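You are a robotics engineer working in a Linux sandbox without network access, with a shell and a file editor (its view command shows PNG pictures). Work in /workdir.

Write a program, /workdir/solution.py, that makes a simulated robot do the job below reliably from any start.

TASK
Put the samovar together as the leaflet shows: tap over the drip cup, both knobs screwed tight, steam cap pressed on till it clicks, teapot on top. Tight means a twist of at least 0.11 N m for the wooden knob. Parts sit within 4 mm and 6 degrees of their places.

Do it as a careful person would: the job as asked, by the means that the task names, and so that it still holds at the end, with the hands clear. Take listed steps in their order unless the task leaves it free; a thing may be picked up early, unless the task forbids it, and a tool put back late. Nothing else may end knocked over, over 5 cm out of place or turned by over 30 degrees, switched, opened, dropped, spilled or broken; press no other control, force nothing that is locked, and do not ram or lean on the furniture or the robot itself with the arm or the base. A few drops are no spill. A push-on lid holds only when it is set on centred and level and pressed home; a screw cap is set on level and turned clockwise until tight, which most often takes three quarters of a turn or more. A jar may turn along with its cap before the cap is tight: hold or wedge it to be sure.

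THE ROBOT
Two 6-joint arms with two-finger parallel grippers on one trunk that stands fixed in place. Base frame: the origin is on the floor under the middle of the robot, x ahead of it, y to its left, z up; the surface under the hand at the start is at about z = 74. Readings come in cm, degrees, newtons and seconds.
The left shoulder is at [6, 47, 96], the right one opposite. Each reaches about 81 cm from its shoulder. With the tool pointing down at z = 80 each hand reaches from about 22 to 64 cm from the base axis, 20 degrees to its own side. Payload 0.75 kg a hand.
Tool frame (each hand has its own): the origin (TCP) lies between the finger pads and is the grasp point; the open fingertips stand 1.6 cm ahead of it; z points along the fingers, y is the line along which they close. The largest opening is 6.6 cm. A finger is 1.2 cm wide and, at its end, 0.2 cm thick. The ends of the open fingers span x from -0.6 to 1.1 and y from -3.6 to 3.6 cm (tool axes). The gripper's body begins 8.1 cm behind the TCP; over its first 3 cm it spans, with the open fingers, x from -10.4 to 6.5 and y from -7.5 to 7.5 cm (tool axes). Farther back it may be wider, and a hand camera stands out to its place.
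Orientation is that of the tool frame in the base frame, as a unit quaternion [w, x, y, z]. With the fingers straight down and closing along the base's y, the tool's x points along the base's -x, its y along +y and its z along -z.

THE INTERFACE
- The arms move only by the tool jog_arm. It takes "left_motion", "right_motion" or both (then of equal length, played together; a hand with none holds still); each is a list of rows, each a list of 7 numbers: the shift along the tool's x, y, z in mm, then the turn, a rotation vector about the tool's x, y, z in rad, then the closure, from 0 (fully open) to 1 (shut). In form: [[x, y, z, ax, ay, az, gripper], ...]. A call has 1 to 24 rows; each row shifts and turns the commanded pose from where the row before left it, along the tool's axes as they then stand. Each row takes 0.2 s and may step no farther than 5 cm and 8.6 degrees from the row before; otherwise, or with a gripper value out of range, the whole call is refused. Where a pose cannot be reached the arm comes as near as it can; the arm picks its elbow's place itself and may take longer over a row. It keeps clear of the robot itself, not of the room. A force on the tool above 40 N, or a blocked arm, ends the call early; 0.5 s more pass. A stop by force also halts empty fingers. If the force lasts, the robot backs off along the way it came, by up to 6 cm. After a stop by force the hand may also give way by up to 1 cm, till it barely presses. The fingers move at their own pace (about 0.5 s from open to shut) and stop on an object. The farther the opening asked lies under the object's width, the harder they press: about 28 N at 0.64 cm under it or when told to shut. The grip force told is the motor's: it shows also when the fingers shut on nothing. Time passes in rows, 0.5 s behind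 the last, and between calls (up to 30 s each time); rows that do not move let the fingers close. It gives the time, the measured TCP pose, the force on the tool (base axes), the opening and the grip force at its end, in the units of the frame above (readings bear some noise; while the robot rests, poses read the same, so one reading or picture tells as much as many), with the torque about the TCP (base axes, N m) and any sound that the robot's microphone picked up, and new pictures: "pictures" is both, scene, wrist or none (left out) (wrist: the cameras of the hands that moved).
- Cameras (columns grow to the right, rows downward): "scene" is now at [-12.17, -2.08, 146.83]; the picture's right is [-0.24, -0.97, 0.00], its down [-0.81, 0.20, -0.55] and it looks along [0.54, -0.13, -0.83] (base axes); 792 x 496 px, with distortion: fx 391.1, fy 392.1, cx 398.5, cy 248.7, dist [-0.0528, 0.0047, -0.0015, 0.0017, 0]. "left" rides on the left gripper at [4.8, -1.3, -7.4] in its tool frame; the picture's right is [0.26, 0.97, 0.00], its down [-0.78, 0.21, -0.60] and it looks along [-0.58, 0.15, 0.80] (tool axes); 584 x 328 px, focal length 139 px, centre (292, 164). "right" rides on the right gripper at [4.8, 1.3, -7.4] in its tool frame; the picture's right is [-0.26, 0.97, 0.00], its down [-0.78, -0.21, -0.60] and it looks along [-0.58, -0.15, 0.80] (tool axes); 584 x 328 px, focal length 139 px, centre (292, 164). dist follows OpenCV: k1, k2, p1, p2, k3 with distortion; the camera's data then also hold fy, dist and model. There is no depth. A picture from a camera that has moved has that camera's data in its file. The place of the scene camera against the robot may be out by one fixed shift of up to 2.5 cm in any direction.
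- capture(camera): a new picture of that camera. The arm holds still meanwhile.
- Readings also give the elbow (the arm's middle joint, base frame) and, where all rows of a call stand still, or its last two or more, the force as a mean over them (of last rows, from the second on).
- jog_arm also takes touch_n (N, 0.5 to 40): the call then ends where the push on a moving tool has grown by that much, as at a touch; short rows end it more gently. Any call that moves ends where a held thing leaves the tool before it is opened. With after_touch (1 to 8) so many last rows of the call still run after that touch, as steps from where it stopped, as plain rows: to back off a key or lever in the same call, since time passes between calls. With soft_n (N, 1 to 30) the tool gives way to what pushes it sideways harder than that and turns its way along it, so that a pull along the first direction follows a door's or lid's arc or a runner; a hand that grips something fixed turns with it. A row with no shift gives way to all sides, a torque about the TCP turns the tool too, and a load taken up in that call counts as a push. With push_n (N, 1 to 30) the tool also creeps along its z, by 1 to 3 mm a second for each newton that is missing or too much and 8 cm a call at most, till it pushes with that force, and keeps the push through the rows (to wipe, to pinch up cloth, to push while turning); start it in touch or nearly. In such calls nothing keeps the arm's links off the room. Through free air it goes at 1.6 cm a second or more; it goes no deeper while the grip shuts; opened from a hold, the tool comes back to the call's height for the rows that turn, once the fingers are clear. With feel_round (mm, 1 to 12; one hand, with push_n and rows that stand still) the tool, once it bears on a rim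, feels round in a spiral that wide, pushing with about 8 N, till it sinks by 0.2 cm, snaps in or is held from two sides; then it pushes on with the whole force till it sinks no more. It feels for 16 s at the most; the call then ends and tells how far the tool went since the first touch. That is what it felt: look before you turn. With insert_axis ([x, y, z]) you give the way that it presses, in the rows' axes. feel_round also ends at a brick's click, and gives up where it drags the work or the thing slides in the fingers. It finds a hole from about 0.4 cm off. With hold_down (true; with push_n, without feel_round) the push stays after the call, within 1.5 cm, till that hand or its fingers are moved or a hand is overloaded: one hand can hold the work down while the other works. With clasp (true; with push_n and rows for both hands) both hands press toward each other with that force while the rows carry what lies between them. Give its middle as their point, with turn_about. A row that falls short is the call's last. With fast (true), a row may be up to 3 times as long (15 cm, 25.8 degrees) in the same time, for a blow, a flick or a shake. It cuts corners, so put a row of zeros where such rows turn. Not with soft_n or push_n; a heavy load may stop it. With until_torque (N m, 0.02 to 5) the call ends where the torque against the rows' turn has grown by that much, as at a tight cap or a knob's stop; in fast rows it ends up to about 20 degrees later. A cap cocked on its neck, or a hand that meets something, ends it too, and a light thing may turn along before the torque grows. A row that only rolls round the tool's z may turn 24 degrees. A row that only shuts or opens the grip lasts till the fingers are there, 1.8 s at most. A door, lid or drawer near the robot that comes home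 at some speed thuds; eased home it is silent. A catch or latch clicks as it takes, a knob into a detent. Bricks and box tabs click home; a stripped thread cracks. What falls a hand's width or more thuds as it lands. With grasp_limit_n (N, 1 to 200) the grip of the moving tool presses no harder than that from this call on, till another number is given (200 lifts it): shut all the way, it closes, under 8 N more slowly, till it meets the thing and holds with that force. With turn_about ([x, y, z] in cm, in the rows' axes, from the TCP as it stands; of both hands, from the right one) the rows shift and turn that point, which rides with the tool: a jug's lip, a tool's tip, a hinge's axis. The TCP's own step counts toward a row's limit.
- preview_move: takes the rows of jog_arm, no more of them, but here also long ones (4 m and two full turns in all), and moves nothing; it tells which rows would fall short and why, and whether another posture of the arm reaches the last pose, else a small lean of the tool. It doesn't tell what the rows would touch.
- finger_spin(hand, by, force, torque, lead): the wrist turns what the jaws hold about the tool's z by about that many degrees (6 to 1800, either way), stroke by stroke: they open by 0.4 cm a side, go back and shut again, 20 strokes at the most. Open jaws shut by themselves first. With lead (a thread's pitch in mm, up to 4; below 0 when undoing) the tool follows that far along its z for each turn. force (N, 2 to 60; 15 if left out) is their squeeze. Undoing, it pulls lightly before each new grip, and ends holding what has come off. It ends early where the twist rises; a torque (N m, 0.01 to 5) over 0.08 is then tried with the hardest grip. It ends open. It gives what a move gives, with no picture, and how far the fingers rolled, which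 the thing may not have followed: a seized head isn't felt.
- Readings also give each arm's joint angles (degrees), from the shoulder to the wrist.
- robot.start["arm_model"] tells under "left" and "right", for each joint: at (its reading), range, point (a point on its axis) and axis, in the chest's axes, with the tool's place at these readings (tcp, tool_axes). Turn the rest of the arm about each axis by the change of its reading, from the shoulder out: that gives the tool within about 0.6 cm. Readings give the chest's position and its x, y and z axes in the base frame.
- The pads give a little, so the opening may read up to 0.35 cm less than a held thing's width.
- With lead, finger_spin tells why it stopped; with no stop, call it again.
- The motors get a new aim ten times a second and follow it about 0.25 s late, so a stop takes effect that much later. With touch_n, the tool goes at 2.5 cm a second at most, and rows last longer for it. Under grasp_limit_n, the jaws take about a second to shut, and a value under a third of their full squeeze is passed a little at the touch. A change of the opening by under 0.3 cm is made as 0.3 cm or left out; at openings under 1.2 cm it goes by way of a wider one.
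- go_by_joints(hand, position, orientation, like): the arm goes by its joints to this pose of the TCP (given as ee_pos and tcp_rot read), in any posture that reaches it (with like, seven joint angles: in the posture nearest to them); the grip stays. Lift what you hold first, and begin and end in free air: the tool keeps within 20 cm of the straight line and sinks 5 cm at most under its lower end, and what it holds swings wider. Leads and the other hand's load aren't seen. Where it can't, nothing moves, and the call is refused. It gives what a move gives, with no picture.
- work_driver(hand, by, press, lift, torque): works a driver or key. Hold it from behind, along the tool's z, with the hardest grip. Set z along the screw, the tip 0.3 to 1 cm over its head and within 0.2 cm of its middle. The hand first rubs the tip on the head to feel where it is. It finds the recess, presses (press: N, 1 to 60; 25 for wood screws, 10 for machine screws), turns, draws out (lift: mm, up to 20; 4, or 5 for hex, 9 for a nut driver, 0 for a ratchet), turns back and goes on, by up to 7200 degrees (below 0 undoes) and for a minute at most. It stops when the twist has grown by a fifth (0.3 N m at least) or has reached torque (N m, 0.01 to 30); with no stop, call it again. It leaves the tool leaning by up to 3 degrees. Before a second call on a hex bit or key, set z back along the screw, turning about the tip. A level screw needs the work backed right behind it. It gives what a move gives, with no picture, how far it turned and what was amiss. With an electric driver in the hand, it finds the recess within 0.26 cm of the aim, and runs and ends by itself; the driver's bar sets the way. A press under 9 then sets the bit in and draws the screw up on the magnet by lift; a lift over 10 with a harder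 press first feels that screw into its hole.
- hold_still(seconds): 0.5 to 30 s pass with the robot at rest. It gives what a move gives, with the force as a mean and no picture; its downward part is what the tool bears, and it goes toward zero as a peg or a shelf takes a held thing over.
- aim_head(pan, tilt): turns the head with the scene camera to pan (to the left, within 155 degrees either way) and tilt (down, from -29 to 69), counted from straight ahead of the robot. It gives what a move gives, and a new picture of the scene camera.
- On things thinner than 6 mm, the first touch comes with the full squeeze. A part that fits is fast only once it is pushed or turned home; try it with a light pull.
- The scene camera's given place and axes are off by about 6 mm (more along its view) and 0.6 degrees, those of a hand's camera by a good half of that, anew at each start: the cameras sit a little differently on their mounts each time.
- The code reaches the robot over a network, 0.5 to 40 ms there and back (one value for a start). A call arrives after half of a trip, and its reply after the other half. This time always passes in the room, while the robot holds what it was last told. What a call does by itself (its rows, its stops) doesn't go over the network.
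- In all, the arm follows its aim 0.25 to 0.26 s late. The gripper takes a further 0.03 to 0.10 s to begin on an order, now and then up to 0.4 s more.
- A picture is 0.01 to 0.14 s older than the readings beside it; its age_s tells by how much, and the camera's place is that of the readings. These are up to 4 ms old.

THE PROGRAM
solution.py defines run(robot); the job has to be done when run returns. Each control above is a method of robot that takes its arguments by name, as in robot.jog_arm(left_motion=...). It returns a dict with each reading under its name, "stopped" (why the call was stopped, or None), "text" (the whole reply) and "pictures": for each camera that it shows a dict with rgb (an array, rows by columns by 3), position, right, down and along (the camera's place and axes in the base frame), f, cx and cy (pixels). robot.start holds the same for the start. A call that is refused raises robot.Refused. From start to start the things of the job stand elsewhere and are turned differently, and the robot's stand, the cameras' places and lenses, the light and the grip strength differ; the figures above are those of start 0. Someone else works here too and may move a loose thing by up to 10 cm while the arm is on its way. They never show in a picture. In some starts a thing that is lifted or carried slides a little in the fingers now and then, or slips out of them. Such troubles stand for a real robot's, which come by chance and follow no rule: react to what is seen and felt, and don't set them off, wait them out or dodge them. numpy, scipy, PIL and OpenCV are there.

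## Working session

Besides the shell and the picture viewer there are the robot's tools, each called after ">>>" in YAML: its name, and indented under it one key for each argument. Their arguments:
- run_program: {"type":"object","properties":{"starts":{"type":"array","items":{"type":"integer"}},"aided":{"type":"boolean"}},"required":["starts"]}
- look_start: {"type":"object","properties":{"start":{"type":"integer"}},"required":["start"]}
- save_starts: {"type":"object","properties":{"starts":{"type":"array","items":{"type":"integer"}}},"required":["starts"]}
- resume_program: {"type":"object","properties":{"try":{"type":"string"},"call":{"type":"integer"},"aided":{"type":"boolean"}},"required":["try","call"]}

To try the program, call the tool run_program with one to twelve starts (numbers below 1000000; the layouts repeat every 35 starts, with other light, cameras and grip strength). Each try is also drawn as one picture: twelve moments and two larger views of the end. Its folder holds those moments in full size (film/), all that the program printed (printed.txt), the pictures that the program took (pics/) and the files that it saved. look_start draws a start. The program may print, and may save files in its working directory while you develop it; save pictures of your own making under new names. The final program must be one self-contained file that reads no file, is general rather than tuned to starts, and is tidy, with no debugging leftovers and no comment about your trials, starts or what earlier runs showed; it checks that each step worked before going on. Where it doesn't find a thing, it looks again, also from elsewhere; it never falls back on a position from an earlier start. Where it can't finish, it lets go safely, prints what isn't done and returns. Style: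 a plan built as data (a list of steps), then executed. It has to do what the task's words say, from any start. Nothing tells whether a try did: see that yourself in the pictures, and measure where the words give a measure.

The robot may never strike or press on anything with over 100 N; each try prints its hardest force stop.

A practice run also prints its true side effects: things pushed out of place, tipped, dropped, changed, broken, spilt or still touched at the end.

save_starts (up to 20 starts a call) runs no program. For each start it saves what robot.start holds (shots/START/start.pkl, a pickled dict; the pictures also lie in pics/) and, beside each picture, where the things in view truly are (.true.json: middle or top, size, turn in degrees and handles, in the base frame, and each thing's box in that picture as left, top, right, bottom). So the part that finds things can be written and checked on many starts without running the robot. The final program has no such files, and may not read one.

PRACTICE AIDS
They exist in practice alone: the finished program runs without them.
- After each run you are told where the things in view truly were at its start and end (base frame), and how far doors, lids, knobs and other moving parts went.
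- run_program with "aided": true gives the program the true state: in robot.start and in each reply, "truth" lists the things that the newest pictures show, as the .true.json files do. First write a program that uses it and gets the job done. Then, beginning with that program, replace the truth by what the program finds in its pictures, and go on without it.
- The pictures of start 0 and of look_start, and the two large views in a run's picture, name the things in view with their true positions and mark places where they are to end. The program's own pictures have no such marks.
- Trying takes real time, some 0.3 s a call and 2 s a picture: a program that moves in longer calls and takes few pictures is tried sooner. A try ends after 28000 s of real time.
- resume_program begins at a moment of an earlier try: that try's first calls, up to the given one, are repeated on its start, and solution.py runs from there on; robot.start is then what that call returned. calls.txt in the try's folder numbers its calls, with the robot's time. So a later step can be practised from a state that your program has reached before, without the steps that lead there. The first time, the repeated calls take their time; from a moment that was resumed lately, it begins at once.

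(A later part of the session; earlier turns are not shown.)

```bash
cd /workdir/dev; cat src/40_vision.py src/50_parts.py
```

```text
# ---------------------------------------------------------------- vision

class Picture:
    """A camera's picture with the camera's pose (x right, y down, z along)."""

    def __init__(self, data, pose=None):
        self.rgb = np.asarray(data['rgb'], np.float32)
        self.focal = np.array([data['f'], data.get('fy', data['f'])])
        self.centre = np.array([data['cx'], data['cy']], float)
        self.dist = np.array(data.get('dist', np.zeros(5)), float)
        if pose is None:
            pose = np.eye(4)
            pose[:3, :3] = Rotation.from_matrix(np.c_[data['right'], data['down'], data['along']]).as_matrix()
            pose[:3, 3] = data['position']
        self.pose = pose
        self.free = np.ones(self.rgb.shape[:2], np.uint8)
        self.blurred = {}

    def project(self, points):
        local = (points - self.pose[:3, 3]) @ self.pose[:3, :3]
        flat = local[..., :2] / np.maximum(local[..., 2:], .05)
        if self.dist.any():
            k1, k2, p1, p2, k3 = self.dist
            x, y = np.moveaxis(np.clip(flat, -2, 2), -1, 0)
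            square = x * x + y * y
            gain = 1 + square * (k1 + square * (k2 + square * k3))
            flat = np.stack([x * gain + 2 * p1 * x * y + p2 * (square + 2 * x * x),
                             y * gain + 2 * p2 * x * y + p1 * (square + 2 * y * y)], -1)
        return flat * self.focal + self.centre - .5

    def on_level(self, pixels, z):
        """Where the rays through pixels meet the level z."""
        pixels = np.asarray(pixels, float).reshape(-1, 1, 2)
        flat = cv2.undistortPoints((pixels + .5 - self.centre) / self.focal, np.eye(3), self.dist)[:, 0]
        rays = np.c_[flat, np.ones(len(flat))] @ self.pose[:3, :3].T
        return self.pose[:3, 3] + rays * (z - self.pose[2, 3]) / np.minimum(rays[:, 2:], -1e-3)

    def sees(self, pixels):
        height, width = self.free.shape
        column, row = np.moveaxis(np.rint(np.clip(pixels, -9, 9999)).astype(int), -1, 0)
        inside = (column > 1) & (column < width - 2) & (row > 1) & (row < height - 2)
        return inside & (self.free[row * inside, column * inside] > 0)

    def colours(self, pixels, blur):
        if blur not in self.blurred:
            self.blurred[blur] = cv2.GaussianBlur(self.rgb, (0, 0), blur)
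        grid = pixels.reshape(-1, pixels.shape[-2], 2).astype(np.float32)
        pieces = [cv2.remap(self.blurred[blur], grid[i:i + 30000], None, cv2.INTER_LINEAR,
                            borderMode=cv2.BORDER_REPLICATE) for i in range(0, len(grid), 30000)]
        return np.vstack(pieces).reshape(pixels.shape[:-1] + (3,))

    def response(self, pixels, normals, tints, blur):
        """How strongly the picture shows each mark at pixels (mark, trial, 2)."""
        reach = normals[:, None] * max(blur, .9)
        weights = TINTS[tints][:, None]
        inner, outer = ((self.colours(pixels + sign * reach, blur) * weights).sum(-1) for sign in (-1, 1))
        out = inner - outer
        thin = tints >= LINE
        if thin.any():
            inner, middle, outer = ((self.colours(pixels[thin] + k * reach[thin], blur) * weights[thin]).sum(-1)
                                    for k in (-1.7, 0, 1.7))
            out[thin] = (inner + outer - 2 * middle - .5 * abs(inner - outer)) * blur * 1.5
        return out


def placed_marks(picture, shape, pose, screens=()):
    """A shape's marks that should show: base points, pixels, outward normals in the picture and tints."""
    eye = apply(inv(pose), picture.pose[None, :3, 3])[0]
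    marks = shape.marks(eye)
    marks = marks[((eye - marks[:, :3]) * marks[:, 9:12]).sum(1) >= 0]
    marks = marks[~hidden(marks[:, :3], eye, shape.opaque)]
    points = apply(pose, marks[:, :3])
    pixels = picture.project(points)
    keep = picture.sees(pixels)
    for other, other_pose in screens:
        back = inv(other_pose)
        keep &= ~hidden(apply(back, points), apply(back, picture.pose[None, :3, 3])[0], other.screen)
    marks, points, pixels = marks[keep], points[keep], pixels[keep]
    along, outward = (picture.project(points + .02 * marks[:, k:k + 3] @ pose[:3, :3].T) - pixels for k in (3, 6))
    normals = unit(along[:, ::-1] * [1, -1])
    normals *= np.where((normals * outward).sum(1) < 0, -1, 1)[:, None]
    return points, pixels, normals, marks[:, 12].astype(int)


def edge_offsets(picture, pixels, normals, tints, reach, blur):
    """How far along its normal each mark's edge lies, in pixels, and how plain it is (0 to 1)."""
    trials = np.arange(-reach - .5, reach + .6, .5)
    strength = picture.response(pixels[:, None] + normals[:, None] * trials[:, None], normals, tints, blur)
    peak = (strength[:, 1:-1] >= strength[:, :-2]) & (strength[:, 1:-1] > strength[:, 2:])
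    merit = np.where(peak, strength[:, 1:-1], 0) * np.exp(-(trials[1:-1] / reach) ** 2)
    best = merit.argmax(1) + 1
    before, top, after = (strength[np.arange(len(best)), best + k] for k in (-1, 0, 1))
    offsets = trials[best] + .25 * np.clip((before - after) / np.minimum(before - 2 * top + after, -1e-6), -2, 2)
    return offsets, np.clip((top - 3) / 9, 0, 1) * (merit.max(1) > 0)


def pixel_slopes(picture, points, normals, origin):
    """How each mark moves along its normal for a nudge of the part about origin."""
    pixels = picture.project(points)
    slopes = np.stack([((picture.project(points + .01 * axis) - pixels) * normals).sum(1) / .01
                       for axis in np.eye(3)], 1)
    return np.hstack([slopes, np.cross(points - origin, slopes)])


def refine(picture, shape, pose, prior, doubt, screens=(), rounds=((5, 1.5), (3, 1.), (2, .7), (1.5, .7), (1.5, .7))):
    """Fit a shape to the picture's edges, starting at pose and held by a prior with covariance doubt.

    Returns the pose, the picture's information about it, the share of marks found and their number.
    """
    stiffness = inv(doubt)
    for reach, blur in rounds:
        points, pixels, normals, tints = placed_marks(picture, shape, pose, screens)
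        if len(points) < 8:
            return pose, np.zeros((6, 6)), 0., 0
        offsets, plain = edge_offsets(picture, pixels, normals, tints, reach, blur)
        slopes = pixel_slopes(picture, points, normals, pose[:3, 3])
        pull, step, misses = between(pose, prior), np.zeros(6), offsets * .4
        for _ in range(5):
            weights = plain / (1 + (misses / (.3 * reach)) ** 2) ** 2 / (.5 + .1 * reach ** 2)
            information = slopes.T * weights @ slopes
            step = np.linalg.solve(information + stiffness, slopes.T * weights @ offsets + stiffness @ pull)
            misses = offsets - slopes @ step
        pose = nudge(pose, step)
    found = plain * np.exp(-(misses / .8) ** 2)
    return pose, information, found.mean(), len(points)


def search(picture, shape, guess, span, yaws=(0,), screens=(), depths=(-.9, 0, .9), count=5):
    """The best few poses of a shape among shifts across the view within span of guess, turns and depths."""
    sight = guess[:3, 3] + shape.height * guess[:3, 2] - picture.pose[:3, 3]
    pitch = 1.6 * norm(sight) / picture.focal[0]
    steps = np.arange(-np.ceil(span / pitch), np.ceil(span / pitch) + 1) * pitch
    across = unit(np.cross(picture.pose[:3, 1], sight))
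    shifts = (steps[:, None, None] * across + steps[:, None] * np.cross(unit(sight), across)).reshape(-1, 3)
    found = []
    for yaw, depth in itertools.product(yaws, depths):
        pose = nudge(guess, np.r_[depth * unit(sight), 0, 0, np.radians(yaw)])
        points, _, normals, tints = placed_marks(picture, shape, pose, screens)
        if len(points) < 8:
            continue
        pick = slice(None, None, len(points) // 120 + 1)
        pixels = picture.project(points[pick, None] + shifts)
        merit = np.tanh(picture.response(pixels, normals[pick], tints[pick], 1.5) / 20) * picture.sees(pixels)
        merit = merit.mean(0).reshape(len(steps), -1).astype(np.float32)
        peaks = np.flatnonzero(merit == cv2.dilate(merit, np.ones((5, 5))))
        found += [(merit.flat[k], shift(shifts[k]) @ pose) for k in peaks[np.argsort(-merit.flat[peaks])[:3]]]
    return [pose for _, pose in sorted(found, key=lambda item: -item[0])[:count]]
# ---------------------------------------------------------------- parts
# A part's origin is the middle of its underside. The tap, the drip cup and the steam nipple lie toward -y.

STUDS = [(6.2, 0), (-6.2, 0)]
NIPPLE = (0, -5.8)
SOCKET = (0, -12.25)


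class Shape:
    """What a part looks like (marks, opaque drums) and what room it takes (solid drums, with a bore)."""

    def __init__(self, height, edges, solid, opaque=(), outlines=lambda eye: [], screen=None):
        self.height = height
        self.edges = edges
        self.outlines = outlines
        self.opaque = opaque
        self.solid = np.array([(*drum, -9)[:6] for drum in solid], float)
        self.screen = screen or [(x, y, radius + .1, low, high) for x, y, radius, low, high, _ in self.solid]
        self.radius = (np.hypot(*self.solid[:, :2].T) + self.solid[:, 2]).max()

    def marks(self, eye):
        return np.vstack(self.edges + self.outlines(eye))


def plate_edges():
    sides = [turn(Z, angle)[:3, :3] for angle in (0, 90, 180, 270)]
    return ([line(side @ [-6, 6, 1.68], side @ [6, 6, 1.68], side @ Y, WARM) for side in sides[:2] + sides[3:]]
            + [line([s * 2.4, -6, 1.68], [s * 6, -6, 1.68], -Y, WARM) for s in (1, -1)]
            + [line([s * 2.04, -7, 1.32], [s * 2.04, -12.5, 1.32], s * X, WARM) for s in (1, -1)])


def key_outline(eye):
    bow = [(.8, 3.05), (1.6, 4.33), (1.46, 5.64), (0, 6.3)]
    rows = [outline([(.45, 0), (.6, 2.4), (.9, 2.45), (.9, 2.75)], WARM, eye)]
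    for side, face, ((x0, z0), (x1, z1)) in itertools.product((1, -1), (Y, -Y), zip(bow, bow[1:])):
        start, end = np.array([side * x0, 0, z0]) + .27 * face, np.array([side * x1, 0, z1]) + .27 * face
        rim = unit(np.array([side * (z1 - z0), 0, x0 - x1]))
        if (eye - start) @ rim * ((eye - start) @ face) < 0:
            rows.append(line(start, end, rim + face, WARM, pitch=.25))
    return rows


def teapot_outline(eye):
    body = [(2.6, .3), (3.1, 1.2), (4.02, 2.4), (4.4, 3.7), (4.29, 5), (3.69, 6.1), (2.7, 7.)]
    rods = [((4.7, 3.6), (5.9, 4.4), .65), ((6.5, 5.6), (7.2, 7.2), .42), ((-4.2, 6.), (-5.8, 6.3), .38),
            ((-6.6, 4.2), (-6.8, 5.4), .38)]
    return [outline(body, BRIGHT, eye, ends=False)] + [rod([x0, 0, z0], [x1, 0, z1], radius, BRIGHT, eye)
                                                        for (x0, z0), (x1, z1), radius in rods]


FOOT = Shape(
    6.2, plate_edges() + [ring(4.25, 6.2, WARM, -1), ring(4.2, 6.2, BRIGHT, 1), ring(3.6, 6.2, DARK),
                          ring(2.66, 3.02, WARM, at=(0, -15.15))],
    [(0, 0, 4.25, 3.8, 6.2, 3.55), (0, 0, 4.25, 1.7, 3.8, 2.8), (0, 0, 6.3, 0, 1.7), (0, -8, 2.4, .8, 1.4),
     (0, -11.5, 2.4, .8, 1.4), (0, -15.15, 2.7, 0, 3.1)] + [(x, y, 2.2, 0, 1.7) for x in (-4.4, 4.4) for y in (-4.4, 4.4)],
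    opaque=[(0, 0, 3.4, 1.8, 6.1), (0, 0, 4.1, 1.8, 5.5), (0, -15.15, 2.3, 1.5, 2.8)])
PAN = Shape(
    2., [ring(2.6, 2, BRIGHT), ring(2.39, 2, DARK), ring(.53, 2, BRIGHT)],
    [(0, 0, 2.6, 0, 2, 2.35), (0, 0, 2.6, 0, .25), (0, 0, .55, 0, 2)], screen=[(0, 0, 2.7, 0, 2)])
GRATE = Shape(
    2.8, [ring(3.35, .3, DARK, -1), ring(3.35, 0, DARK, 1)],
    [(0, 0, 3.35, 0, .35), (0, 0, .6, 0, 2.8)], opaque=[(0, 0, .7, 0, 2.8)])
URN = Shape(
    17.8, [ring(8.05, 12.96, WARM, -1), ring(7.45, 12.96, DARK), ring(2.47, 17.8, BRIGHT), ring(2.1, 17.8, DARK),
           ring(1.16, 6.5, WARM, at=SOCKET), ring(.67, 6.5, DARK, at=SOCKET)],
    [(0, 0, 8.4, 4, 13), (0, 0, 6.8, 1.5, 4), (0, 0, 3.4, 0, 1.5), (0, 0, 2.4, 13, 17.8, 2.1), (0, -9.5, 1.2, 4, 5.6),
     (*SOCKET, 1.15, 3.5, 6.5), (0, -14.4, 1, 2, 5.5)]
    + [(s * x, y, 1.3, 7.5, top) for s in (1, -1) for x, top in ((9.4, 9.5), (11.3, 11.4)) for y in (-2.2, 0, 2.2)],
    opaque=[(0, 0, 2.05, 3, 17.7), (0, 0, 7.3, 2, 12.8), (0, 0, 8., 5, 11.5)],
    outlines=lambda eye: [rod([s * 11.63, -2.2, 10.47], [s * 11.63, 2.2, 10.47], .87, WARM, eye) for s in (1, -1)])
KEY = Shape(
    6.3, [], [(0, 0, .6, 0, 2.4), (0, 0, .9, 2.4, 2.8)] + [(x, 0, .35, 3 + abs(x), 6.3 - abs(x) / 2) for x in np.arange(-1.25, 1.3, .5)],
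    opaque=[(0, 0, .8, 2.5, 2.7)], outlines=key_outline, screen=[(0, 0, .9, 0, 3), (0, 0, 1.6, 3, 6.3)])
LID = Shape(
    3.4, [ring(8.1, .9, WARM), ring(7.56, 1, LINE), ring(3.97, 1, LINE), ring(2.55, 3.4, DARK), ring(.27, 1.84, DARK, at=NIPPLE)],
    [(0, 0, 8.1, 0, 1, 2.55), (0, 0, 2.95, 1, 3.4, 2.55), (*NIPPLE, .5, 1, 1.9)] + [(*at, .3, 1, 1.7) for at in STUDS],
    opaque=[(0, 0, 2.45, 1, 3.3), (0, 0, 2.9, 1.1, 2.9)],
    outlines=lambda eye: [outline([(.29, 1.), (.29, 1.67)], COOL, eye, shift(at, 0)) for at in STUDS])
KNOB = Shape(
    3.6, [], [(0, 0, 1.05, 0, 1.3), (0, 0, 1.25, 1.3, 3.6)], opaque=[(0, 0, .95, .05, 1.6), (0, 0, 1.18, 1.65, 3.05)],
    outlines=lambda eye: [outline([(1.03, 0), (1.02, 1.15), (1.25, 1.6), (1.26, 3.05), (.68, 3.6)], WARM, eye)])
CAP = Shape(
    2.1, [ring(.95, 1.59, BRIGHT, 1)], [(0, 0, .95, 0, 2.1)],
    outlines=lambda eye: [outline([(.92, 0), (.95, 1.59), (.43, 2.1)], WARM, eye)])
CROWN = Shape(
    4.5, [ring(4.25, 4.5, WARM), ring(2.57, 3.19, DARK)],
    [(0, 0, 4.25, 3.2, 4.5, 4.05), (0, 0, 4.25, 2.8, 3.2, 2.55), (0, 0, 2.9, 0, 2.8, 2.55)],
    screen=[(0, 0, 4.35, 2.8, 4.5), (0, 0, 3, 0, 2.8)])
TEAPOT = Shape(
    7.9, [ring(2.65, 7.9, BRIGHT, -1), ring(2.24, 7.9, DARK)],
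    [(0, 0, 4.4, 2, 5.4), (0, 0, 3.4, 0, 2), (0, 0, 3.7, 5.4, 6.3), (0, 0, 2.7, 6.3, 7.9, 2.24), (5.3, 0, 1, 2.5, 4.5),
     (7, 0, 1.2, 4, 7.4), (-4.6, 0, .9, 2.4, 6.7), (-6.2, 0, 1, 2.8, 6.7)],
    opaque=[(0, 0, 2.15, 1, 7.7), (0, 0, 4., 2.5, 5.2)], outlines=teapot_outline)
TEAPOT_LID = Shape(
    3.3, [ring(2.8, .7, BRIGHT, -1), ring(2.8, .6, BRIGHT, 1), ring(2.59, .87, LINE, 1)],
    [(0, 0, 2.1, 0, .6), (0, 0, 2.8, .6, 1), (0, 0, 1.8, 1, 1.5), (0, 0, .78, 1.5, 3.3)], opaque=[(0, 0, .8, 1.5, 3.3)])
BLOCK = Shape(
    2.2, [line(side @ [-a, b, 2.2], side @ [a, b, 2.2], side @ Y, WARM, -side @ Y)
          for side, a, b in [(turn(Z, angle)[:3, :3], *((3, 2), (2, 3))[angle // 90 % 2]) for angle in (0, 90, 180, 270)]],
    [(x, 0, 2.5, 0, 2.2) for x in (-1.3, 1.3)])
```

```bash
cd /workdir/dev; cat src/55_hand.py src/60_belief.py src/65_room.py src/70_arm.py
```

```text
# ---------------------------------------------------------------- the hand
# A finger's y is counted from its pad.

TABLE, WIDEST = 74., 6.6
PAD = np.array([.15, 0, .8])
FINGER_SECTIONS = [(1.45, -.35, .7, .3), (1., -.5, .8, .5), (.4, -.75, .95, .75), (-.4, -1, 1.15, 1.1),
                   (-1.5, -1.4, 1.4, 1.5), (-2.9, -1.9, 1.7, 2), (-4.7, -2.6, 2.7, 2.6), (-6.8, -2.6, 2.6, 2.6)]
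FINGER_HULLS = [[(x, y, z) for z, xs, ys in part for x in xs for y in ys] for part in (
    [(1.65, (-.35, .7), (0, .3)), (-3.6, (-2.2, 1.85), (.4, 2.2))],
    [(-3.6, (-2.2, 1.85), (.4, 2.2)), (-4.6, (-2.7, 2.8), (.5, 2.7)), (-7, (-2.8, 2.6), (.5, 2.7))])]


def finger_shape(hand):
    """The edges that the open fingers show to their hand's camera."""
    edges = []
    for side in (1, -1):
        lines = [((-.42, .07, 1.3), (-2.64, .67, -5), (-1, -1, 0)), ((.71, .43, 1.45), (1.25, 1.33, -.9), (1, 1, .5))]
        if side == (1 if hand == 'left' else -1):
            lines.append(((.4, -.02, 1.58), (-.25, .03, 1.68), (0, -1, 1)))
        for start, end, outward in np.array(lines):
            start, end = (np.array([start, end]) + Y * WIDEST / 2) * [1, side, 1]
            edges.append(line(start, end, outward * [1, side, 1], DARK, pitch=.15))
    return Shape(0, edges, [(0, 0, 0, 0, 0)])


def hand_balls(opening):
    """Balls (x, y, z, radius) in the tool's frame that cover the fingers and the gripper."""
    balls = [(x, side * (opening + thick) / 2, z, thick / 2) for z, back, front, thick in FINGER_SECTIONS
             for x in np.linspace(back + thick / 2, front - thick / 2, 3) for side in (1, -1)]
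    balls += [(x, y, -10, 2.4) for x in (-8.5, -5.3, -2, 1.3, 4.6) for y in (-5.8, -2, 2, 5.8)]
    return np.array(balls + [(4.8, 0, -8.2, 2.6), (0, 0, -14, 5), (0, 0, -19, 5)])


def arm_balls(hand, joints, balls):
    """Middles and radii of the balls that ride on the tool and of those that cover the forearm."""
    frames = chain(hand, joints)
    forearm = apply(frames[2], np.outer(np.linspace(0, FOREARM, 7), Z))
    return np.concatenate([apply(frames[-1], balls[:, :3]), forearm], -2), np.r_[balls[:, 3], [5] * 7]
# ---------------------------------------------------------------- belief

# An arm's flaws: lasting and passing joint errors (degrees), give under load, and errors of its mount and links.
FLAWS = np.r_[1, 1, 1, 1.8, 1.8, 2.2, .12, .12, .12, .2, .2, .2, .1, .1, .4, .12, .12, .12, .15, .12, .12]
LASTING, PASSING, GIVE, BUILD = slice(0, 6), slice(6, 12), slice(12, 15), slice(15, 21)


class Belief:
    """A Kalman filter over the arms' flaws and the poses of things, each of which may ride on another."""

    def __init__(self):
        self.doubt = np.zeros((0, 0))
        self.slots, self.parents, self.offsets, self.joints = {}, {}, {}, {}
        self.flaws = {hand: np.zeros(len(FLAWS)) for hand in HANDS}
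        for hand in HANDS:
            self.reserve(hand, np.diag(FLAWS ** 2))

    def reserve(self, name, doubt):
        if name not in self.slots:
            self.slots[name] = slice(len(self.doubt), len(self.doubt) + len(doubt))
            self.doubt = np.pad(self.doubt, (0, len(doubt)))
        slot = self.slots[name]
        self.doubt[slot] = self.doubt[:, slot] = 0
        self.doubt[slot, slot] = doubt

    def enter(self, name, offset, doubt, parent=None):
        self.reserve(name, doubt)
        self.parents[name], self.offsets[name] = parent, offset

    def loosen(self, name, doubt):
        self.doubt[self.slots[name], self.slots[name]] += doubt

    def read(self, hand, joints):
        """Take new joint readings; the passing errors fade with the way gone."""
        way = abs(joints - self.joints.get(hand, joints))
        kept = np.exp(-(way + way.mean()) / 25)
        rows = np.arange(len(self.doubt))[self.slots[hand]][PASSING]
        self.doubt[rows] *= kept[:, None]
        self.doubt[:, rows] *= kept
        self.doubt[rows, rows] += (1 - kept ** 2) * FLAWS[PASSING] ** 2
        self.flaws[hand][PASSING] *= kept
        self.joints[hand] = joints

    def tool(self, hand, joints):
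        """The true pose of the tool at these readings, and its nudge for each flaw."""
        flaws = self.flaws[hand]
        frames = chain(hand, joints + flaws[LASTING] + flaws[PASSING])
        turns, lever = jacobian(frames), frames[-1][:3, 3] - SHOULDERS[hand]
        give = (turns * -turns[2] / [1, .3, .3, 1, .15, 1])[:, [1, 2, 4]]
        build = np.zeros((6, 6))
        build[:3] = np.c_[np.eye(3), np.radians(np.cross(X, lever)), frames[1][:3, 2], frames[2][:3, 2]]
        build[3, 3] = np.radians(1)
        return nudge(frames[-1], give @ flaws[GIVE] + build @ flaws[BUILD]), np.hstack([turns, turns, give, build])

    def readings_for(self, hand, tool):
        """The joint readings at which the tool truly has this pose."""
        errors, wanted = self.flaws[hand][LASTING] + self.flaws[hand][PASSING], tool
        for _ in range(3):
            joints = solve(hand, wanted) - errors
            wanted = nudge(chain(hand, joints + errors)[-1], between(self.tool(hand, joints)[0], tool))
        return joints

    def pose(self, name):
        if name is None:
            return np.eye(4)
        if name in HANDS:
            return self.tool(name, self.joints[name])[0]
        return self.pose(self.parents[name]) @ self.offsets[name]

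    def slopes(self, name, origin):
        """How the state's errors move a thing, as a nudge about origin."""
        if name is None:
            return np.zeros((6, len(self.doubt)))
        if name in HANDS:
            out, (pose, own) = self.slopes(None, origin), self.tool(name, self.joints[name])
        else:
            parent = self.pose(self.parents[name])
            out, pose = self.slopes(self.parents[name], origin), parent @ self.offsets[name]
            own = np.kron(np.eye(2), parent[:3, :3])
        out[:, self.slots[name]] += np.vstack([own[:3] + np.cross(own[3:].T, origin - pose[:3, 3]).T, own[3:]])
        return out

    def relation(self, name, other):
        """The slopes of a thing's pose against another's, and its doubt."""
        origin = self.pose(name)[:3, 3]
        slopes = self.slopes(name, origin) - self.slopes(other, origin)
        return slopes, slopes @ self.doubt @ slopes.T

    def hang(self, name, parent):
        """Let a thing ride on another from now on."""
        frame, change = self.pose(parent), np.eye(len(self.doubt))
        change[self.slots[name]] = np.kron(np.eye(2), frame[:3, :3].T) @ self.relation(name, parent)[0]
        self.doubt = change @ self.doubt @ change.T
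        self.offsets[name], self.parents[name] = inv(frame) @ self.pose(name), parent

    def learn(self, name, other, information, pull):
        """Take a measurement of a thing against another, as its information and that times the nudge found."""
        slopes, doubt = self.relation(name, other)
        gain = self.doubt @ slopes.T @ inv(np.eye(6) + information @ doubt)
        self.doubt = self.doubt - gain @ information @ slopes @ self.doubt
        self.doubt = (self.doubt + self.doubt.T) / 2
        change = gain @ pull
        for hand in HANDS:
            self.flaws[hand] += change[self.slots[hand]]
        for thing, offset in self.offsets.items():
            self.offsets[thing] = nudge(offset, change[self.slots[thing]])

    def pin(self, name, other, pose, doubt):
        """Take it as known, within doubt, that a thing has this pose while the other is where it is believed."""
        self.learn(name, other, inv(doubt), inv(doubt) @ between(self.pose(name), pose))
# ---------------------------------------------------------------- room

PLATFORM_FRONT, PLATFORM_TOP = 19., 84.


def shape_gaps(shape, points):
    """Distances from points in a shape's own frame to its solid."""
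    x, y, radius, bottom, top, bore = shape.solid.T
    reach = np.hypot(points[..., :1] - x, points[..., 1:2] - y)
    out = np.maximum(reach - radius, bore - reach)
    up = np.maximum(points[..., 2:] - top, bottom - points[..., 2:])
    return np.where((out > 0) & (up > 0), np.hypot(out, up), np.maximum(out, up)).min(-1)


def shape_balls(shape):
    """Balls on the rims and walls of a shape's drums."""
    return np.array([(x + (radius - .2) * np.cos(angle), y + (radius - .2) * np.sin(angle), z, .2)
                     for x, y, radius, bottom, top, _ in shape.solid
                     for angle in np.linspace(0, 2 * np.pi, int(3 + 2.5 * radius), endpoint=False)
                     for z in np.linspace(bottom + .2, top - .2, int(1.7 + (top - bottom) / 3))])


def clearance(points, radii, things, fixtures=True, enough=4.):
    """The least gap from each set of balls to things (shape, pose) and to the table and the robot's platform."""
    gaps = np.full(points.shape[:-1], 99.)
    if fixtures:
        ahead, above = points[..., 0] - PLATFORM_FRONT, points[..., 2] - PLATFORM_TOP
        gaps = np.minimum(points[..., 2] - TABLE, np.maximum(ahead, above))
    for shape, pose in things:
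        middle = pose[:3, 3] + pose[:3, 2] * shape.height / 2
        near = norm(points - middle, axis=-1) < np.hypot(shape.radius, shape.height / 2) + radii + enough
        if near.any():
            gaps[near] = np.minimum(gaps[near], shape_gaps(shape, apply(inv(pose), points[near])))
    return np.minimum((gaps - radii).min(-1), enough)


def find_path(hand, start, goal, balls, things):
    """Joint corners from start to goal that keep the arm, and the balls on its tool, clear of things."""
    def room(joints):
        return clearance(*arm_balls(hand, joints, balls), things)

    def lifted(joints):
        tool = chain(hand, joints)[-1]
        inward = unit((SHOULDERS[hand] - tool[:3, 3]) * [1, 1, 0])
        tools = [shift(inward * back + Z * up) @ tool for up in (0, 4, 8, 13, 19, 26) for back in (0, 4, 10, 18)]
        return [corner for corner in solve(hand, np.array(tools[1:])) if leeway(corner) > -3]

    def shortfall(a, b):
        key = a.tobytes() + b.tobytes()
        if key not in known:
            joints = np.linspace(a, b, int(abs((b - a) * JOINT_SWEEP).sum() / 1.5) + 2)
            tools = chain(hand, joints)[-1][:, :3, 3]
            needed = np.min([gap + .3 * norm(tools - end, axis=1) for gap, end in ends] + [[2.5] * len(tools)], 0)
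            known[key] = max((needed - room(joints)).max(), 0)
        return known[key]

    known = {}
    ends = [(min(room(joints), 2.5) - .3, chain(hand, joints)[-1][:3, 3]) for joints in (start, goal)]
    paths = [[start] + first + second + [goal] for first in [[]] + [[corner] for corner in lifted(start)]
             for second in [[]] + [[corner] for corner in lifted(goal)]]
    paths.sort(key=lambda path: norm(np.diff(path, axis=0) * JOINT_SWEEP, axis=1).sum() + 3 * len(path))
    best, least = None, .7
    for path in paths:
        legs = [(path[0], path[1]), (path[-2], path[-1])] + list(zip(path[1:-2], path[2:-1]))
        if all(shortfall(*leg) < least for leg in legs):
            best, least = path, max(shortfall(*leg) for leg in legs)
            if least == 0:
                break
    return best
# ---------------------------------------------------------------- arm

FRICTION = np.array([.1, .7, .5, .2, .22, .15])  # degrees by which each joint trails its aim
SAG = np.array([0, .9, .4, 0, .1, 0])
JUMP = np.array([.07, .1, .12, .16, .14, .12])  # scatter of the place where a joint sticks again


class Trouble(Exception):
    """Something went wrong that a new try may mend."""


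class Arm:
    """Moves one arm, making up for the sag and the friction of its joints."""

    def __init__(self, hand, call, belief):
        self.hand, self.call, self.belief = hand, call, belief
        self.lags = np.array([SAG - FRICTION, SAG + FRICTION])
        self.closure = 0.
        self.lose_aim()

    @property
    def joints(self):
        return self.belief.joints[self.hand]

    @property
    def tool(self):
        return self.belief.pose(self.hand)

    def lose_aim(self):
        """After a stop or a built-in routine the commanded pose is known only roughly."""
        self.aim, self.adrift = self.joints - self.lags.mean(0), True

    def jump(self, joints):
        """Command these joints outright; only for free air."""
        tool = chain(self.hand, joints)[-1]
        self.call('go_by_joints', hand=self.hand, position=tool[:3, 3].tolist(),
                  orientation=np.roll(Rotation.from_matrix(tool[:3, :3]).as_quat(), 1).tolist(),
                  like=np.insert(joints * READING_SIGNS[self.hand], 2, 0).tolist())
        self.aim, self.adrift = joints, False

    def send(self, aims, may_stop=False, **options):
        """Play one row for each set of joint aims."""
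        tools = chain(self.hand, np.vstack([self.aim, aims]))[-1]
        steps = inv(tools[:-1]) @ tools[1:]
        rows = np.c_[steps[:, :3, 3] * 10, Rotation.from_matrix(steps[:, :3, :3]).as_rotvec(), [self.closure] * len(steps)]
        reply = self.call('jog_arm', **{self.hand + '_motion': rows.tolist()}, **options)
        self.aim = aims[-1]
        if reply['stopped']:
            self.lose_aim()
            if not may_stop:
                raise Trouble(f"the {self.hand} arm was stopped: {reply['stopped']}")
        return reply

    def follow(self, wanted, moving=None, free=True):
        """Pass through these joint readings, a row each. In free air the lags are learnt from the outcome."""
        steps = np.diff(np.vstack([self.joints, wanted]), axis=0)
        way = abs(steps).sum(0)
        ways = np.sign(steps) * (way > .1 if moving is None else moving)
        aims = wanted - self.lags.mean(0) + ways * np.diff(self.lags, axis=0) / 2
        self.send(np.vstack([aims, aims[-1]]))
        if free:
            miss = np.clip(self.joints - wanted[-1], -2, 2) * .7
            self.lags += miss * np.array([ways[-1] > 0, ways[-1] < 0]) + miss * (way > 3) * np.array([ways[-1] < 0, ways[-1] > 0])
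            band = np.clip(np.diff(self.lags, axis=0)[0] / 2, .5 * FRICTION, 2 * FRICTION + .3)
            self.lags = np.where(ways[-1] > 0, self.lags[0] + band, self.lags[1] - band) + np.array([-band, band])

    def travel(self, corners):
        """Go through joint corners, easing in and out of each stretch."""
        if self.adrift:
            self.jump(self.aim)
        for corner in corners:
            tools = chain(self.hand, np.linspace(self.joints, corner, 9))[-1]
            steps = np.array([between(a, b) for a, b in zip(tools, tools[1:])])
            rows = int(12 * max(norm(steps[:, :3], axis=1).max() / 3.6, norm(steps[:, 3:], axis=1).max() / .12)) + 2
            pieces = rows // 24 + 1
            for end in np.linspace(self.joints, corner, pieces + 1)[1:]:
                self.follow(self.joints + np.outer(eased(min(rows // pieces + 1, 23)), end - self.joints))

    def glide(self, tool, pace=.8, free=True):
        """Go straight to a true pose nearby, by about pace cm a row."""
        start, step = self.tool, between(self.tool, tool)
        rows = min(int(max(norm(step[:3]), 15 * norm(step[3:])) / pace) + 1, 23)
        wanted = np.array([self.belief.readings_for(self.hand, nudge(start, step * share)) for share in eased(rows)])
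        if abs(np.diff(np.vstack([self.joints, wanted]), axis=0)).max() > 12:
            raise Trouble('a straight move would swing the arm')
        self.follow(wanted, free=free)

    def settle(self, tool, point=(0, 0, 0), across=.08, up=.15, tries=12):
        """Inch on till a point of the tool's frame lies where this pose puts it, stirring few joints each time."""
        weights = 1 / np.r_[across, across, up, np.radians([.7] * 3)]
        for _ in range(tries):
            miss = between(self.tool @ shift(point), tool @ shift(point)) * weights
            if max(norm(miss[:2]), abs(miss[2]), norm(miss[3:])) < 1:
                return True
            slopes = self.belief.slopes(self.hand, (self.tool @ shift(point))[:3, 3])
            slopes = slopes[:, self.belief.slots[self.hand]][:, LASTING] * weights[:, None]
            choices = []
            for moving in np.array(list(itertools.product((0, 1), repeat=6))[1:]):
                used = slopes * moving
                change = np.linalg.solve(used.T @ used + .3 * np.eye(6), used.T @ miss)
                choices.append((norm(used @ change - miss) ** 2 + .5 * norm(used * JUMP) ** 2, change, moving))
            _, change, moving = min(choices, key=lambda choice: choice[0])
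            before = self.joints  #dev
            self.follow(self.joints[None] + change, moving)
            say('      inch', miss / weights * [1, 1, 1, 57, 57, 57], 'want', change, 'got', self.joints - before)  #dev
        return False

    def relax(self):
        """Stop pushing on whatever the hand touches."""
        self.send(np.array([self.joints - self.lags.mean(0)] * 2))

    def set_fingers(self, opening, **options):
        """Open or shut the fingers; returns the opening that they reach."""
        self.closure = float(np.clip(1 - opening / WIDEST, 0, 1))
        return self.send(np.array([self.aim] * 3), **options)[self.hand + '_width']


def eased(count):
    shares = np.arange(1, count + 1) / count
    return shares * shares * (3 - 2 * shares)
```

```bash
cd /workdir/dev; cat src/75_grips.py src/80_rig.py src/85_planner.py src/90_hands.py
```

```text
# ---------------------------------------------------------------- grips

Grips = namedtuple('Grips', 'tools width opening rise')
Part = namedtuple('Part', 'shape grips is_round')


def grips(shape, points, width, opening, azimuths=range(0, 360, 15), tilts=(0, 10, 20, 30, 42)):
    """Tool poses in a part's frame that put the pads level on both sides of a point, and clear the part."""
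    tilts = sorted({sign * tilt for tilt in tilts for sign in (1, -1)})
    tools = np.array([turn(Z, azimuth) @ shift(point) @ turn(Y, tilt) @ DOWN @ shift(-PAD)
                      for point in points for azimuth in azimuths for tilt in tilts])
    balls = hand_balls(opening)
    tools = tools[clearance(apply(tools, balls[:, :3]), balls[:, 3], [(shape, np.eye(4))], False) > .02]
    return Grips(tools, width, opening, shape.height - points[0][2] + 3.5)


def across(shape, z, width, opening, **options):
    return grips(shape, [(0, 0, z)], width, opening, **options)


def on_wall(shape, radius, z, width, opening, **options):
    return grips(shape, [(0, radius, z), (0, -radius, z)], width, opening, **options)


KNOB_PART = Part(KNOB, [across(KNOB, 2.3, 2.5, 4.4, azimuths=range(0, 360, 30), tilts=(0, 15, 30, 45, 55, 70, 90))], True)
PARTS = {
    'foot': Part(FOOT, [on_wall(FOOT, 3.9, 5.1, .65, 2.6)], False),
    'ash pan': Part(PAN, [across(PAN, 1.4, 1.1, 2.4, tilts=(0, 8, 16)), across(PAN, 1.3, 5.2, WIDEST)], True),
    'grate': Part(GRATE, [across(GRATE, 1.7, 1.2, 3.)], True),
    'urn': Part(URN, [across(URN, 15.8, 4.8, WIDEST)], False),
    'tap key': Part(KEY, [across(KEY, 4.6, .54, 2.8, azimuths=(0, 180))], False),
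    'ring lid': Part(LID, [across(LID, 2.25, 5.9, WIDEST)], False),
    'first knob': KNOB_PART,
    'second knob': KNOB_PART,
    'steam cap': Part(CAP, [across(CAP, 1.2, 1.9, 3.8)], True),
    'crown': Part(CROWN, [on_wall(CROWN, 4.15, 4.3, .25, 2.)], True),
    'teapot': Part(TEAPOT, [across(TEAPOT, 7.8, 5.3, WIDEST)], False),
    'teapot lid': Part(TEAPOT_LID, [across(TEAPOT_LID, 2.5, 1.56, 3.4)], True),
    'key block': Part(BLOCK, [], False),
}
# ---------------------------------------------------------------- rig

PARKED = {hand: solve(hand, shift(26, SHOULDERS[hand][1], 109) @ DOWN) for hand in HANDS}
MODEL_ERROR = spread(.035, .05, .3, .3)


class Rig:
    """The robot's arms and cameras, and what they have shown so far."""

    def __init__(self, robot):
        self.robot, self.belief, self.reply = robot, Belief(), robot.start
        self.known = []
        for hand in HANDS:
            self.belief.read(hand, read_joints(robot.start, hand))
            mount = inv(read_pose(robot.start, hand)) @ Picture(robot.start['pictures'][hand]).pose
            self.belief.enter(hand + ' camera', mount, spread(.3, .35, .25, .25), hand)
        self.arms = {hand: Arm(hand, self.call, self.belief) for hand in HANDS}

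    def call(self, control, **arguments):
        self.reply = getattr(self.robot, control)(**arguments)
        for hand in HANDS:
            self.belief.read(hand, read_joints(self.reply, hand))
        record(self, control, arguments)  #dev
        return self.reply

    def things(self, without=()):
        return [(PARTS[name].shape, self.belief.pose(name)) for name in self.known if name not in without]

    def picture(self, hand):
        """A new picture of a hand's camera, with the fingers masked."""
        shot = self.robot.capture(camera=hand)
        record_shot(self, shot)  #dev
        picture = Picture(shot['pictures'][hand], self.belief.pose(hand + ' camera'))
        for hull, side in itertools.product(FINGER_HULLS, (1, -1)):
            corners = apply(self.arms[hand].tool, (np.array(hull) + Y * self.reply[hand + '_width'] / 2) * [1, side, 1])
            cv2.fillConvexPoly(picture.free, cv2.convexHull(np.clip(picture.project(corners), -3e3, 3e3).astype(np.int32)), 0)
        picture.free = cv2.erode(picture.free, np.ones((5, 5)))
        picture.free[285:] = 0
        return picture

    def calibrate(self, hand, data):
        """Learn where a hand's camera sits from a picture of its open fingers."""
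        return self.spot(Picture(data), hand + ' camera', hand, finger_shape(hand), [], .6)

    def spot(self, picture, camera, name, shape, screens, needed=.45):
        """Fit a thing near where it is believed and learn from the fit. None: too little of it shows."""
        picture.pose, prior = self.belief.pose(camera), self.belief.pose(name)
        count = len(placed_marks(picture, shape, prior, screens)[0])
        if count < 18:
            return None
        doubt = self.belief.relation(name, camera)[1]
        loose = 3 * doubt + 4 * MODEL_ERROR
        pixel = norm(prior[:3, 3] + prior[:3, 2] * shape.height - picture.pose[:3, 3]) / picture.focal[0]
        span, swing = 2.8 * np.sqrt(np.linalg.eigvalsh(doubt[:3, :3])[-1]), 2.3 * np.sqrt(doubt[5, 5])
        starts, pitch = [prior], min(5 * pixel / max(shape.radius, 1), .25)
        if span > 3 * pixel or swing > pitch:
            yaws = np.degrees(np.arange(-int(swing / pitch), int(swing / pitch) + 1) * pitch)
            starts += search(picture, shape, prior, span, yaws, screens, (-.9, 0, .9) if span > 1.5 else (0,), 4)
        fits = [refine(picture, shape, start, prior, loose, screens) for start in starts]
        pose, information, share, seen = max(fits, key=lambda fit: fit[2] * min(fit[3], count))
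        step = between(prior, pose)
        blur = inv(np.eye(6) + information @ MODEL_ERROR)
        information, pull = blur @ information, blur @ (information + inv(loose)) @ step
        surprise = step @ inv(loose) @ step
        good = share > needed and seen > .6 * count and surprise < 12
        trace_spot(self, picture, camera, name, shape, screens, pose, step, share, seen, count, surprise, good)  #dev
        if good:
            self.belief.learn(name, camera, information, pull)
        return good

    def look(self, hand):
        """Take a picture and learn from all parts in it; tells for each whether it is where it was believed."""
        picture, camera = self.picture(hand), hand + ' camera'
        eye = picture.pose[:3, 3]
        reach = {name: norm(self.belief.pose(name)[:3, 3] - eye) for name in self.known}
        order = sorted(self.known, key=lambda name: reach[name] / PARTS[name].shape.radius ** .5)
        return {name: self.spot(picture, camera, name, PARTS[name].shape, self.things([name]))
                for name in order if reach[name] < 25 + 5 * PARTS[name].shape.radius}
# ---------------------------------------------------------------- planner

Leg = namedtuple('Leg', 'cost hand grips grip goal final')
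RELAY_COST = 4.


def reach_costs(hand, tools, rise):
    """How awkward it is for an arm to come straight down to each tool pose; inf where it can't."""
    joints = solve(hand, np.array([tools, raised(tools, rise)]))
    slack, tilt = leeway(joints).min(0), np.degrees(np.arccos(np.clip(-tools[..., 2, 2], -1, 1)))
    costs = 2.5 * np.exp(-slack / 7) + .5 * (tilt / 40) ** 2 + .2 * (joints[0, ..., 3] / 45) ** 2
    return np.where((slack > 3) & (abs(tools[..., 2, 1]) < .1) & (tilt < 58), costs, np.inf)


def room_costs(hand, tools, rise, opening, things):
    """How tight it is for the open hand to come straight down to each tool pose; inf where it would touch."""
    joints = solve(hand, np.array([raised(tools, height) for height in np.linspace(0, rise, 3)]))
    points, radii = arm_balls(hand, joints, hand_balls(opening))
    gaps = clearance(points, radii, things, False, 2.5).min(0)
    return np.where((gaps > .1) & (clearance(points[0], radii, []) > .1), 3 * np.exp(-gaps / .6), np.inf)


def holding_costs(hand, grips, poses, rise, things, limit=400):
    """The cost of each grip (column) on a part in each pose (row); only the handiest few are tried for room."""
    tools = poses[:, None] @ grips.tools
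    costs = reach_costs(hand, tools, rise)
    ranks = np.argsort(np.argsort(costs, axis=0), axis=0)
    tried = np.isfinite(costs) & (ranks * np.isfinite(costs).any(0).sum() <= limit)
    costs[~tried] = np.inf
    if tried.any():
        costs[tried] += room_costs(hand, tools[tried], rise, grips.opening, things)
    return costs


def plan_leg(name, pose, goals, rise, upright, things, spots):
    """The first leg of the cheapest way to bring a part to one of goals, at once or by way of one of spots.

    With upright, the hand must end in line with the part's axis.
    """
    ways = list(itertools.product(HANDS, PARTS[name].grips))
    picks = [holding_costs(hand, grips, pose[None], grips.rise, things)[0] for hand, grips in ways]
    puts = [holding_costs(hand, grips, goals, rise, things) + np.where(upright & (grips.tools[:, 2, 2] > -.999), np.inf, 0)
            for hand, grips in ways]
    legs = []
    for (hand, grips), pick, put in zip(ways, picks, puts):
        goal, grip = np.unravel_index((pick + put).argmin(), put.shape)
        legs.append(Leg(pick[grip] + put[goal, grip], hand, grips, grips.tools[grip], goals[goal], True))
    if min(leg.cost for leg in legs) > RELAY_COST + 2 and len(spots):
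        puts = [put.min(0) for put in puts]
        theres = [reach_costs(hand, spots[:, None] @ grips.tools, grips.rise) for hand, grips in ways]
        first, second = (np.min([(there + end).min(1) for there, end in zip(theres, ends)], 0) for ends in (picks, puts))
        detours = 15 + norm(spots[:, :2, 3] - goals[0, :2, 3], axis=1) / 5
        for k in np.argsort(first + np.minimum(second, detours))[:12]:
            theres = [holding_costs(hand, grips, spots[k, None], grips.rise, things)[0] for hand, grips in ways]
            onward = RELAY_COST + min(detours[k], *((there + put).min() for there, put in zip(theres, puts)))
            legs += [Leg((pick + there).min() + onward, hand, grips, grips.tools[(pick + there).argmin()], spots[k], False)
                     for (hand, grips), pick, there in zip(ways, picks, theres)]
    return min(legs, key=lambda leg: leg.cost)
# ---------------------------------------------------------------- handling

ON_TABLE = spread(50, .03, .2, 500)
RESTING_ARM = Shape(50, [], [(0, 0, 17, 0, 50)])


class Worker(Rig):
    """Picks parts up, carries them and sets them down, looking before each touch."""

    def __init__(self, robot):
        super().__init__(robot)
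        self.fixtures, self.table, self.held = [], None, None
        self.dice = np.random.default_rng(0)

    def obstacles(self, without=()):
        return self.things(without) + self.fixtures

    def go(self, hand, joints):
        """Bring an arm to these readings on a clear path, with the other arm parked."""
        other = HANDS[hand == 'left']
        if abs(self.arms[other].joints - PARKED[other]).max() > 5:
            self.go_alone(other, PARKED[other])
        self.go_alone(hand, joints, [(RESTING_ARM, shift(20, SHOULDERS[other][1], 100))])

    def go_alone(self, hand, joints, extra=()):
        arm, balls = self.arms[hand], hand_balls(self.reply[hand + '_width'])
        held = [self.held] if self.held and self.belief.parents[self.held] == hand else []
        for name in held:
            own = shape_balls(PARTS[name].shape)
            balls = np.vstack([balls, np.c_[apply(self.belief.offsets[name], own[:, :3]), own[:, 3]]])
        errors = self.belief.flaws[hand][LASTING]
        path = find_path(hand, arm.joints + errors, joints + errors, balls, self.obstacles(held) + list(extra))
        if path is None:
            raise Trouble(f'no clear path for the {hand} arm')
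        arm.travel(np.array(path[1:]) - errors)

    def check(self, hand, name):
        """Look, and insist that a part is where it was believed."""
        seen = self.look(hand)
        if not seen.get(name):
            raise Trouble(f'the {name} is not where it was')

    def pick(self, name, leg):
        arm, grips, belief = self.arms[leg.hand], leg.grips, self.belief

        def tool(height=0.):
            return raised(belief.pose(name) @ leg.grip, height)

        arm.set_fingers(grips.opening)
        self.go(leg.hand, belief.readings_for(leg.hand, tool(grips.rise + 1)))
        self.check(leg.hand, name)
        arm.glide(tool(grips.rise - 2))
        self.check(leg.hand, name)
        arm.settle(tool(grips.rise - 2), PAD, across=.13, up=.3)
        arm.glide(tool(.1))
        arm.settle(tool(), PAD, across=.15, tries=6)
        say('  pick', name, leg.hand, 'miss', between(arm.tool, tool()), arm.joints)  #dev
        arm.relax()
        width = arm.set_fingers(0)
        say('  width', width)  #dev
        if not -.6 < width - grips.width < 1:
            raise Trouble(f'the fingers missed the {name}')
        self.held, self.free_lags = name, arm.lags.copy()
        belief.hang(name, leg.hand)
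        belief.loosen(name, spread(.15, .1, 1.5, 1.5))
        lifted = raised(arm.tool, 3)
        for _ in range(4):
            if arm.tool[2, 3] < lifted[2, 3] - .7:
                arm.glide(lifted)
        self.check(leg.hand, name)
        say('  in hand', between(inv(leg.grip), belief.offsets[name]), 'z', belief.pose(name)[2, 3], 'F', self.reply[leg.hand + '_mean force'] if leg.hand + '_mean force' in self.reply else '')  #dev

    def lower(self, hand, name, goal, depth):
        """Lower the held part into a seat that is depth deep. Tells how high over it the part comes to bear."""
        arm, belief = self.arms[hand], self.belief

        def tool(height=0.):
            return raised(goal() @ inv(belief.offsets[name]), height)

        arm.glide(tool(depth + .6))
        belief.loosen(name, spread(.03, .03, .3, .3))
        self.check(hand, name)
        good = arm.settle(tool(depth + .4), belief.offsets[name][:3, 3])
        say('  settled', good, between(belief.pose(name), goal()))  #dev
        for height in np.arange(depth - .1, -2.5, -.5):
            arm.glide(tool(height), free=False)
            above = belief.pose(name)[2, 3] - goal()[2, 3]
            say(f'   down {height:.2f}', between(goal(), belief.pose(name)) * [1, 1, 1, 57, 57, 57], self.reply[hand + '_contact_force'])  #dev
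            if above - height > .7:
                break
        return above

    def let_go(self, name, leg, onto, goal):
        arm, belief = self.arms[leg.hand], self.belief
        self.held = None
        belief.hang(name, onto)
        belief.loosen(name, spread(.2, .15, 2, 1))
        if onto is None:
            belief.pin(name, None, goal, ON_TABLE)
        arm.lags = self.free_lags
        arm.relax()
        arm.set_fingers(min(self.reply[leg.hand + '_width'] + 1.1, leg.grips.opening))
        say('  opened', between(belief.pose(name) @ leg.grip, arm.tool) * [1, 1, 1, 57, 57, 57])  #dev
        arm.glide(raised(arm.tool, leg.grips.rise), pace=.5, free=False)

    def carry(self, name, leg, onto, depth, finish=None):
        belief = self.belief
        place = inv(belief.pose(onto)) @ leg.goal

        def goal():
            return belief.pose(onto) @ place

        self.pick(name, leg)
        self.go(leg.hand, belief.readings_for(leg.hand, raised(goal() @ inv(belief.offsets[name]), depth + 2.5)))
        belief.loosen(name, spread(.1, .1, 1, 1))
        self.check(leg.hand, name)
        self.lower(leg.hand, name, goal, depth)
        if finish:
            finish(self, name, leg, goal)
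        self.let_go(name, leg, onto, goal())
        self.look(leg.hand)
        say('  placed', name, between(goal(), belief.pose(name)) * [1, 1, 1, 57, 57, 57])  #dev

    def on_table(self, shape, pose, margin):
        balls = shape_balls(shape)
        return all(cv2.pointPolygonTest(self.table, tuple(point[:2]), True) > margin for point in apply(pose, balls[:, :3])[::3])

    def spots(self, name, reserved=()):
        """Free places on the table for a part, standing upright or as it rests now."""
        shape, pose = PARTS[name].shape, self.belief.pose(name)
        rests = [shift(0, 0, TABLE)] + [shift(-pose[:2, 3], 0) @ pose] * int(lean(pose) > 30)
        places = self.dice.uniform((23, -58, -180), (62, 58, 180), (700, 3))
        poses = np.array([shift(x, y, 0) @ turn(Z, yaw) @ rests[k % len(rests)] for k, (x, y, yaw) in enumerate(places)])
        balls = shape_balls(shape)
        poses = poses[clearance(apply(poses, balls[:, :3]), balls[:, 3], self.obstacles([name]) + list(reserved), False) > 2]
        return np.array([pose for pose in poses if self.on_table(shape, pose, 1.5)][:200]).reshape(-1, 4, 4)

    def bring(self, name, goals, onto=None, depth=0., upright=False, finish=None):
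        """Bring a part to one of goals, setting it down on the way as often as needed."""
        for _ in range(4):
            leg = plan_leg(name, self.belief.pose(name), goals, depth + 2.5, upright, self.obstacles([name]), self.spots(name))
            say('LEG', name, leg.hand, f'cost {leg.cost:.1f}', leg.final, self.belief.pose(name)[:3, 3], '->', leg.goal[:3, 3], 'grip z', leg.grip[:3, 2])  #dev
            if not np.isfinite(leg.cost):
                raise Trouble(f'no way to take hold of the {name}')
            if leg.final:
                return self.carry(name, leg, onto, depth, finish)
            self.carry(name, leg, None, 0.)
```

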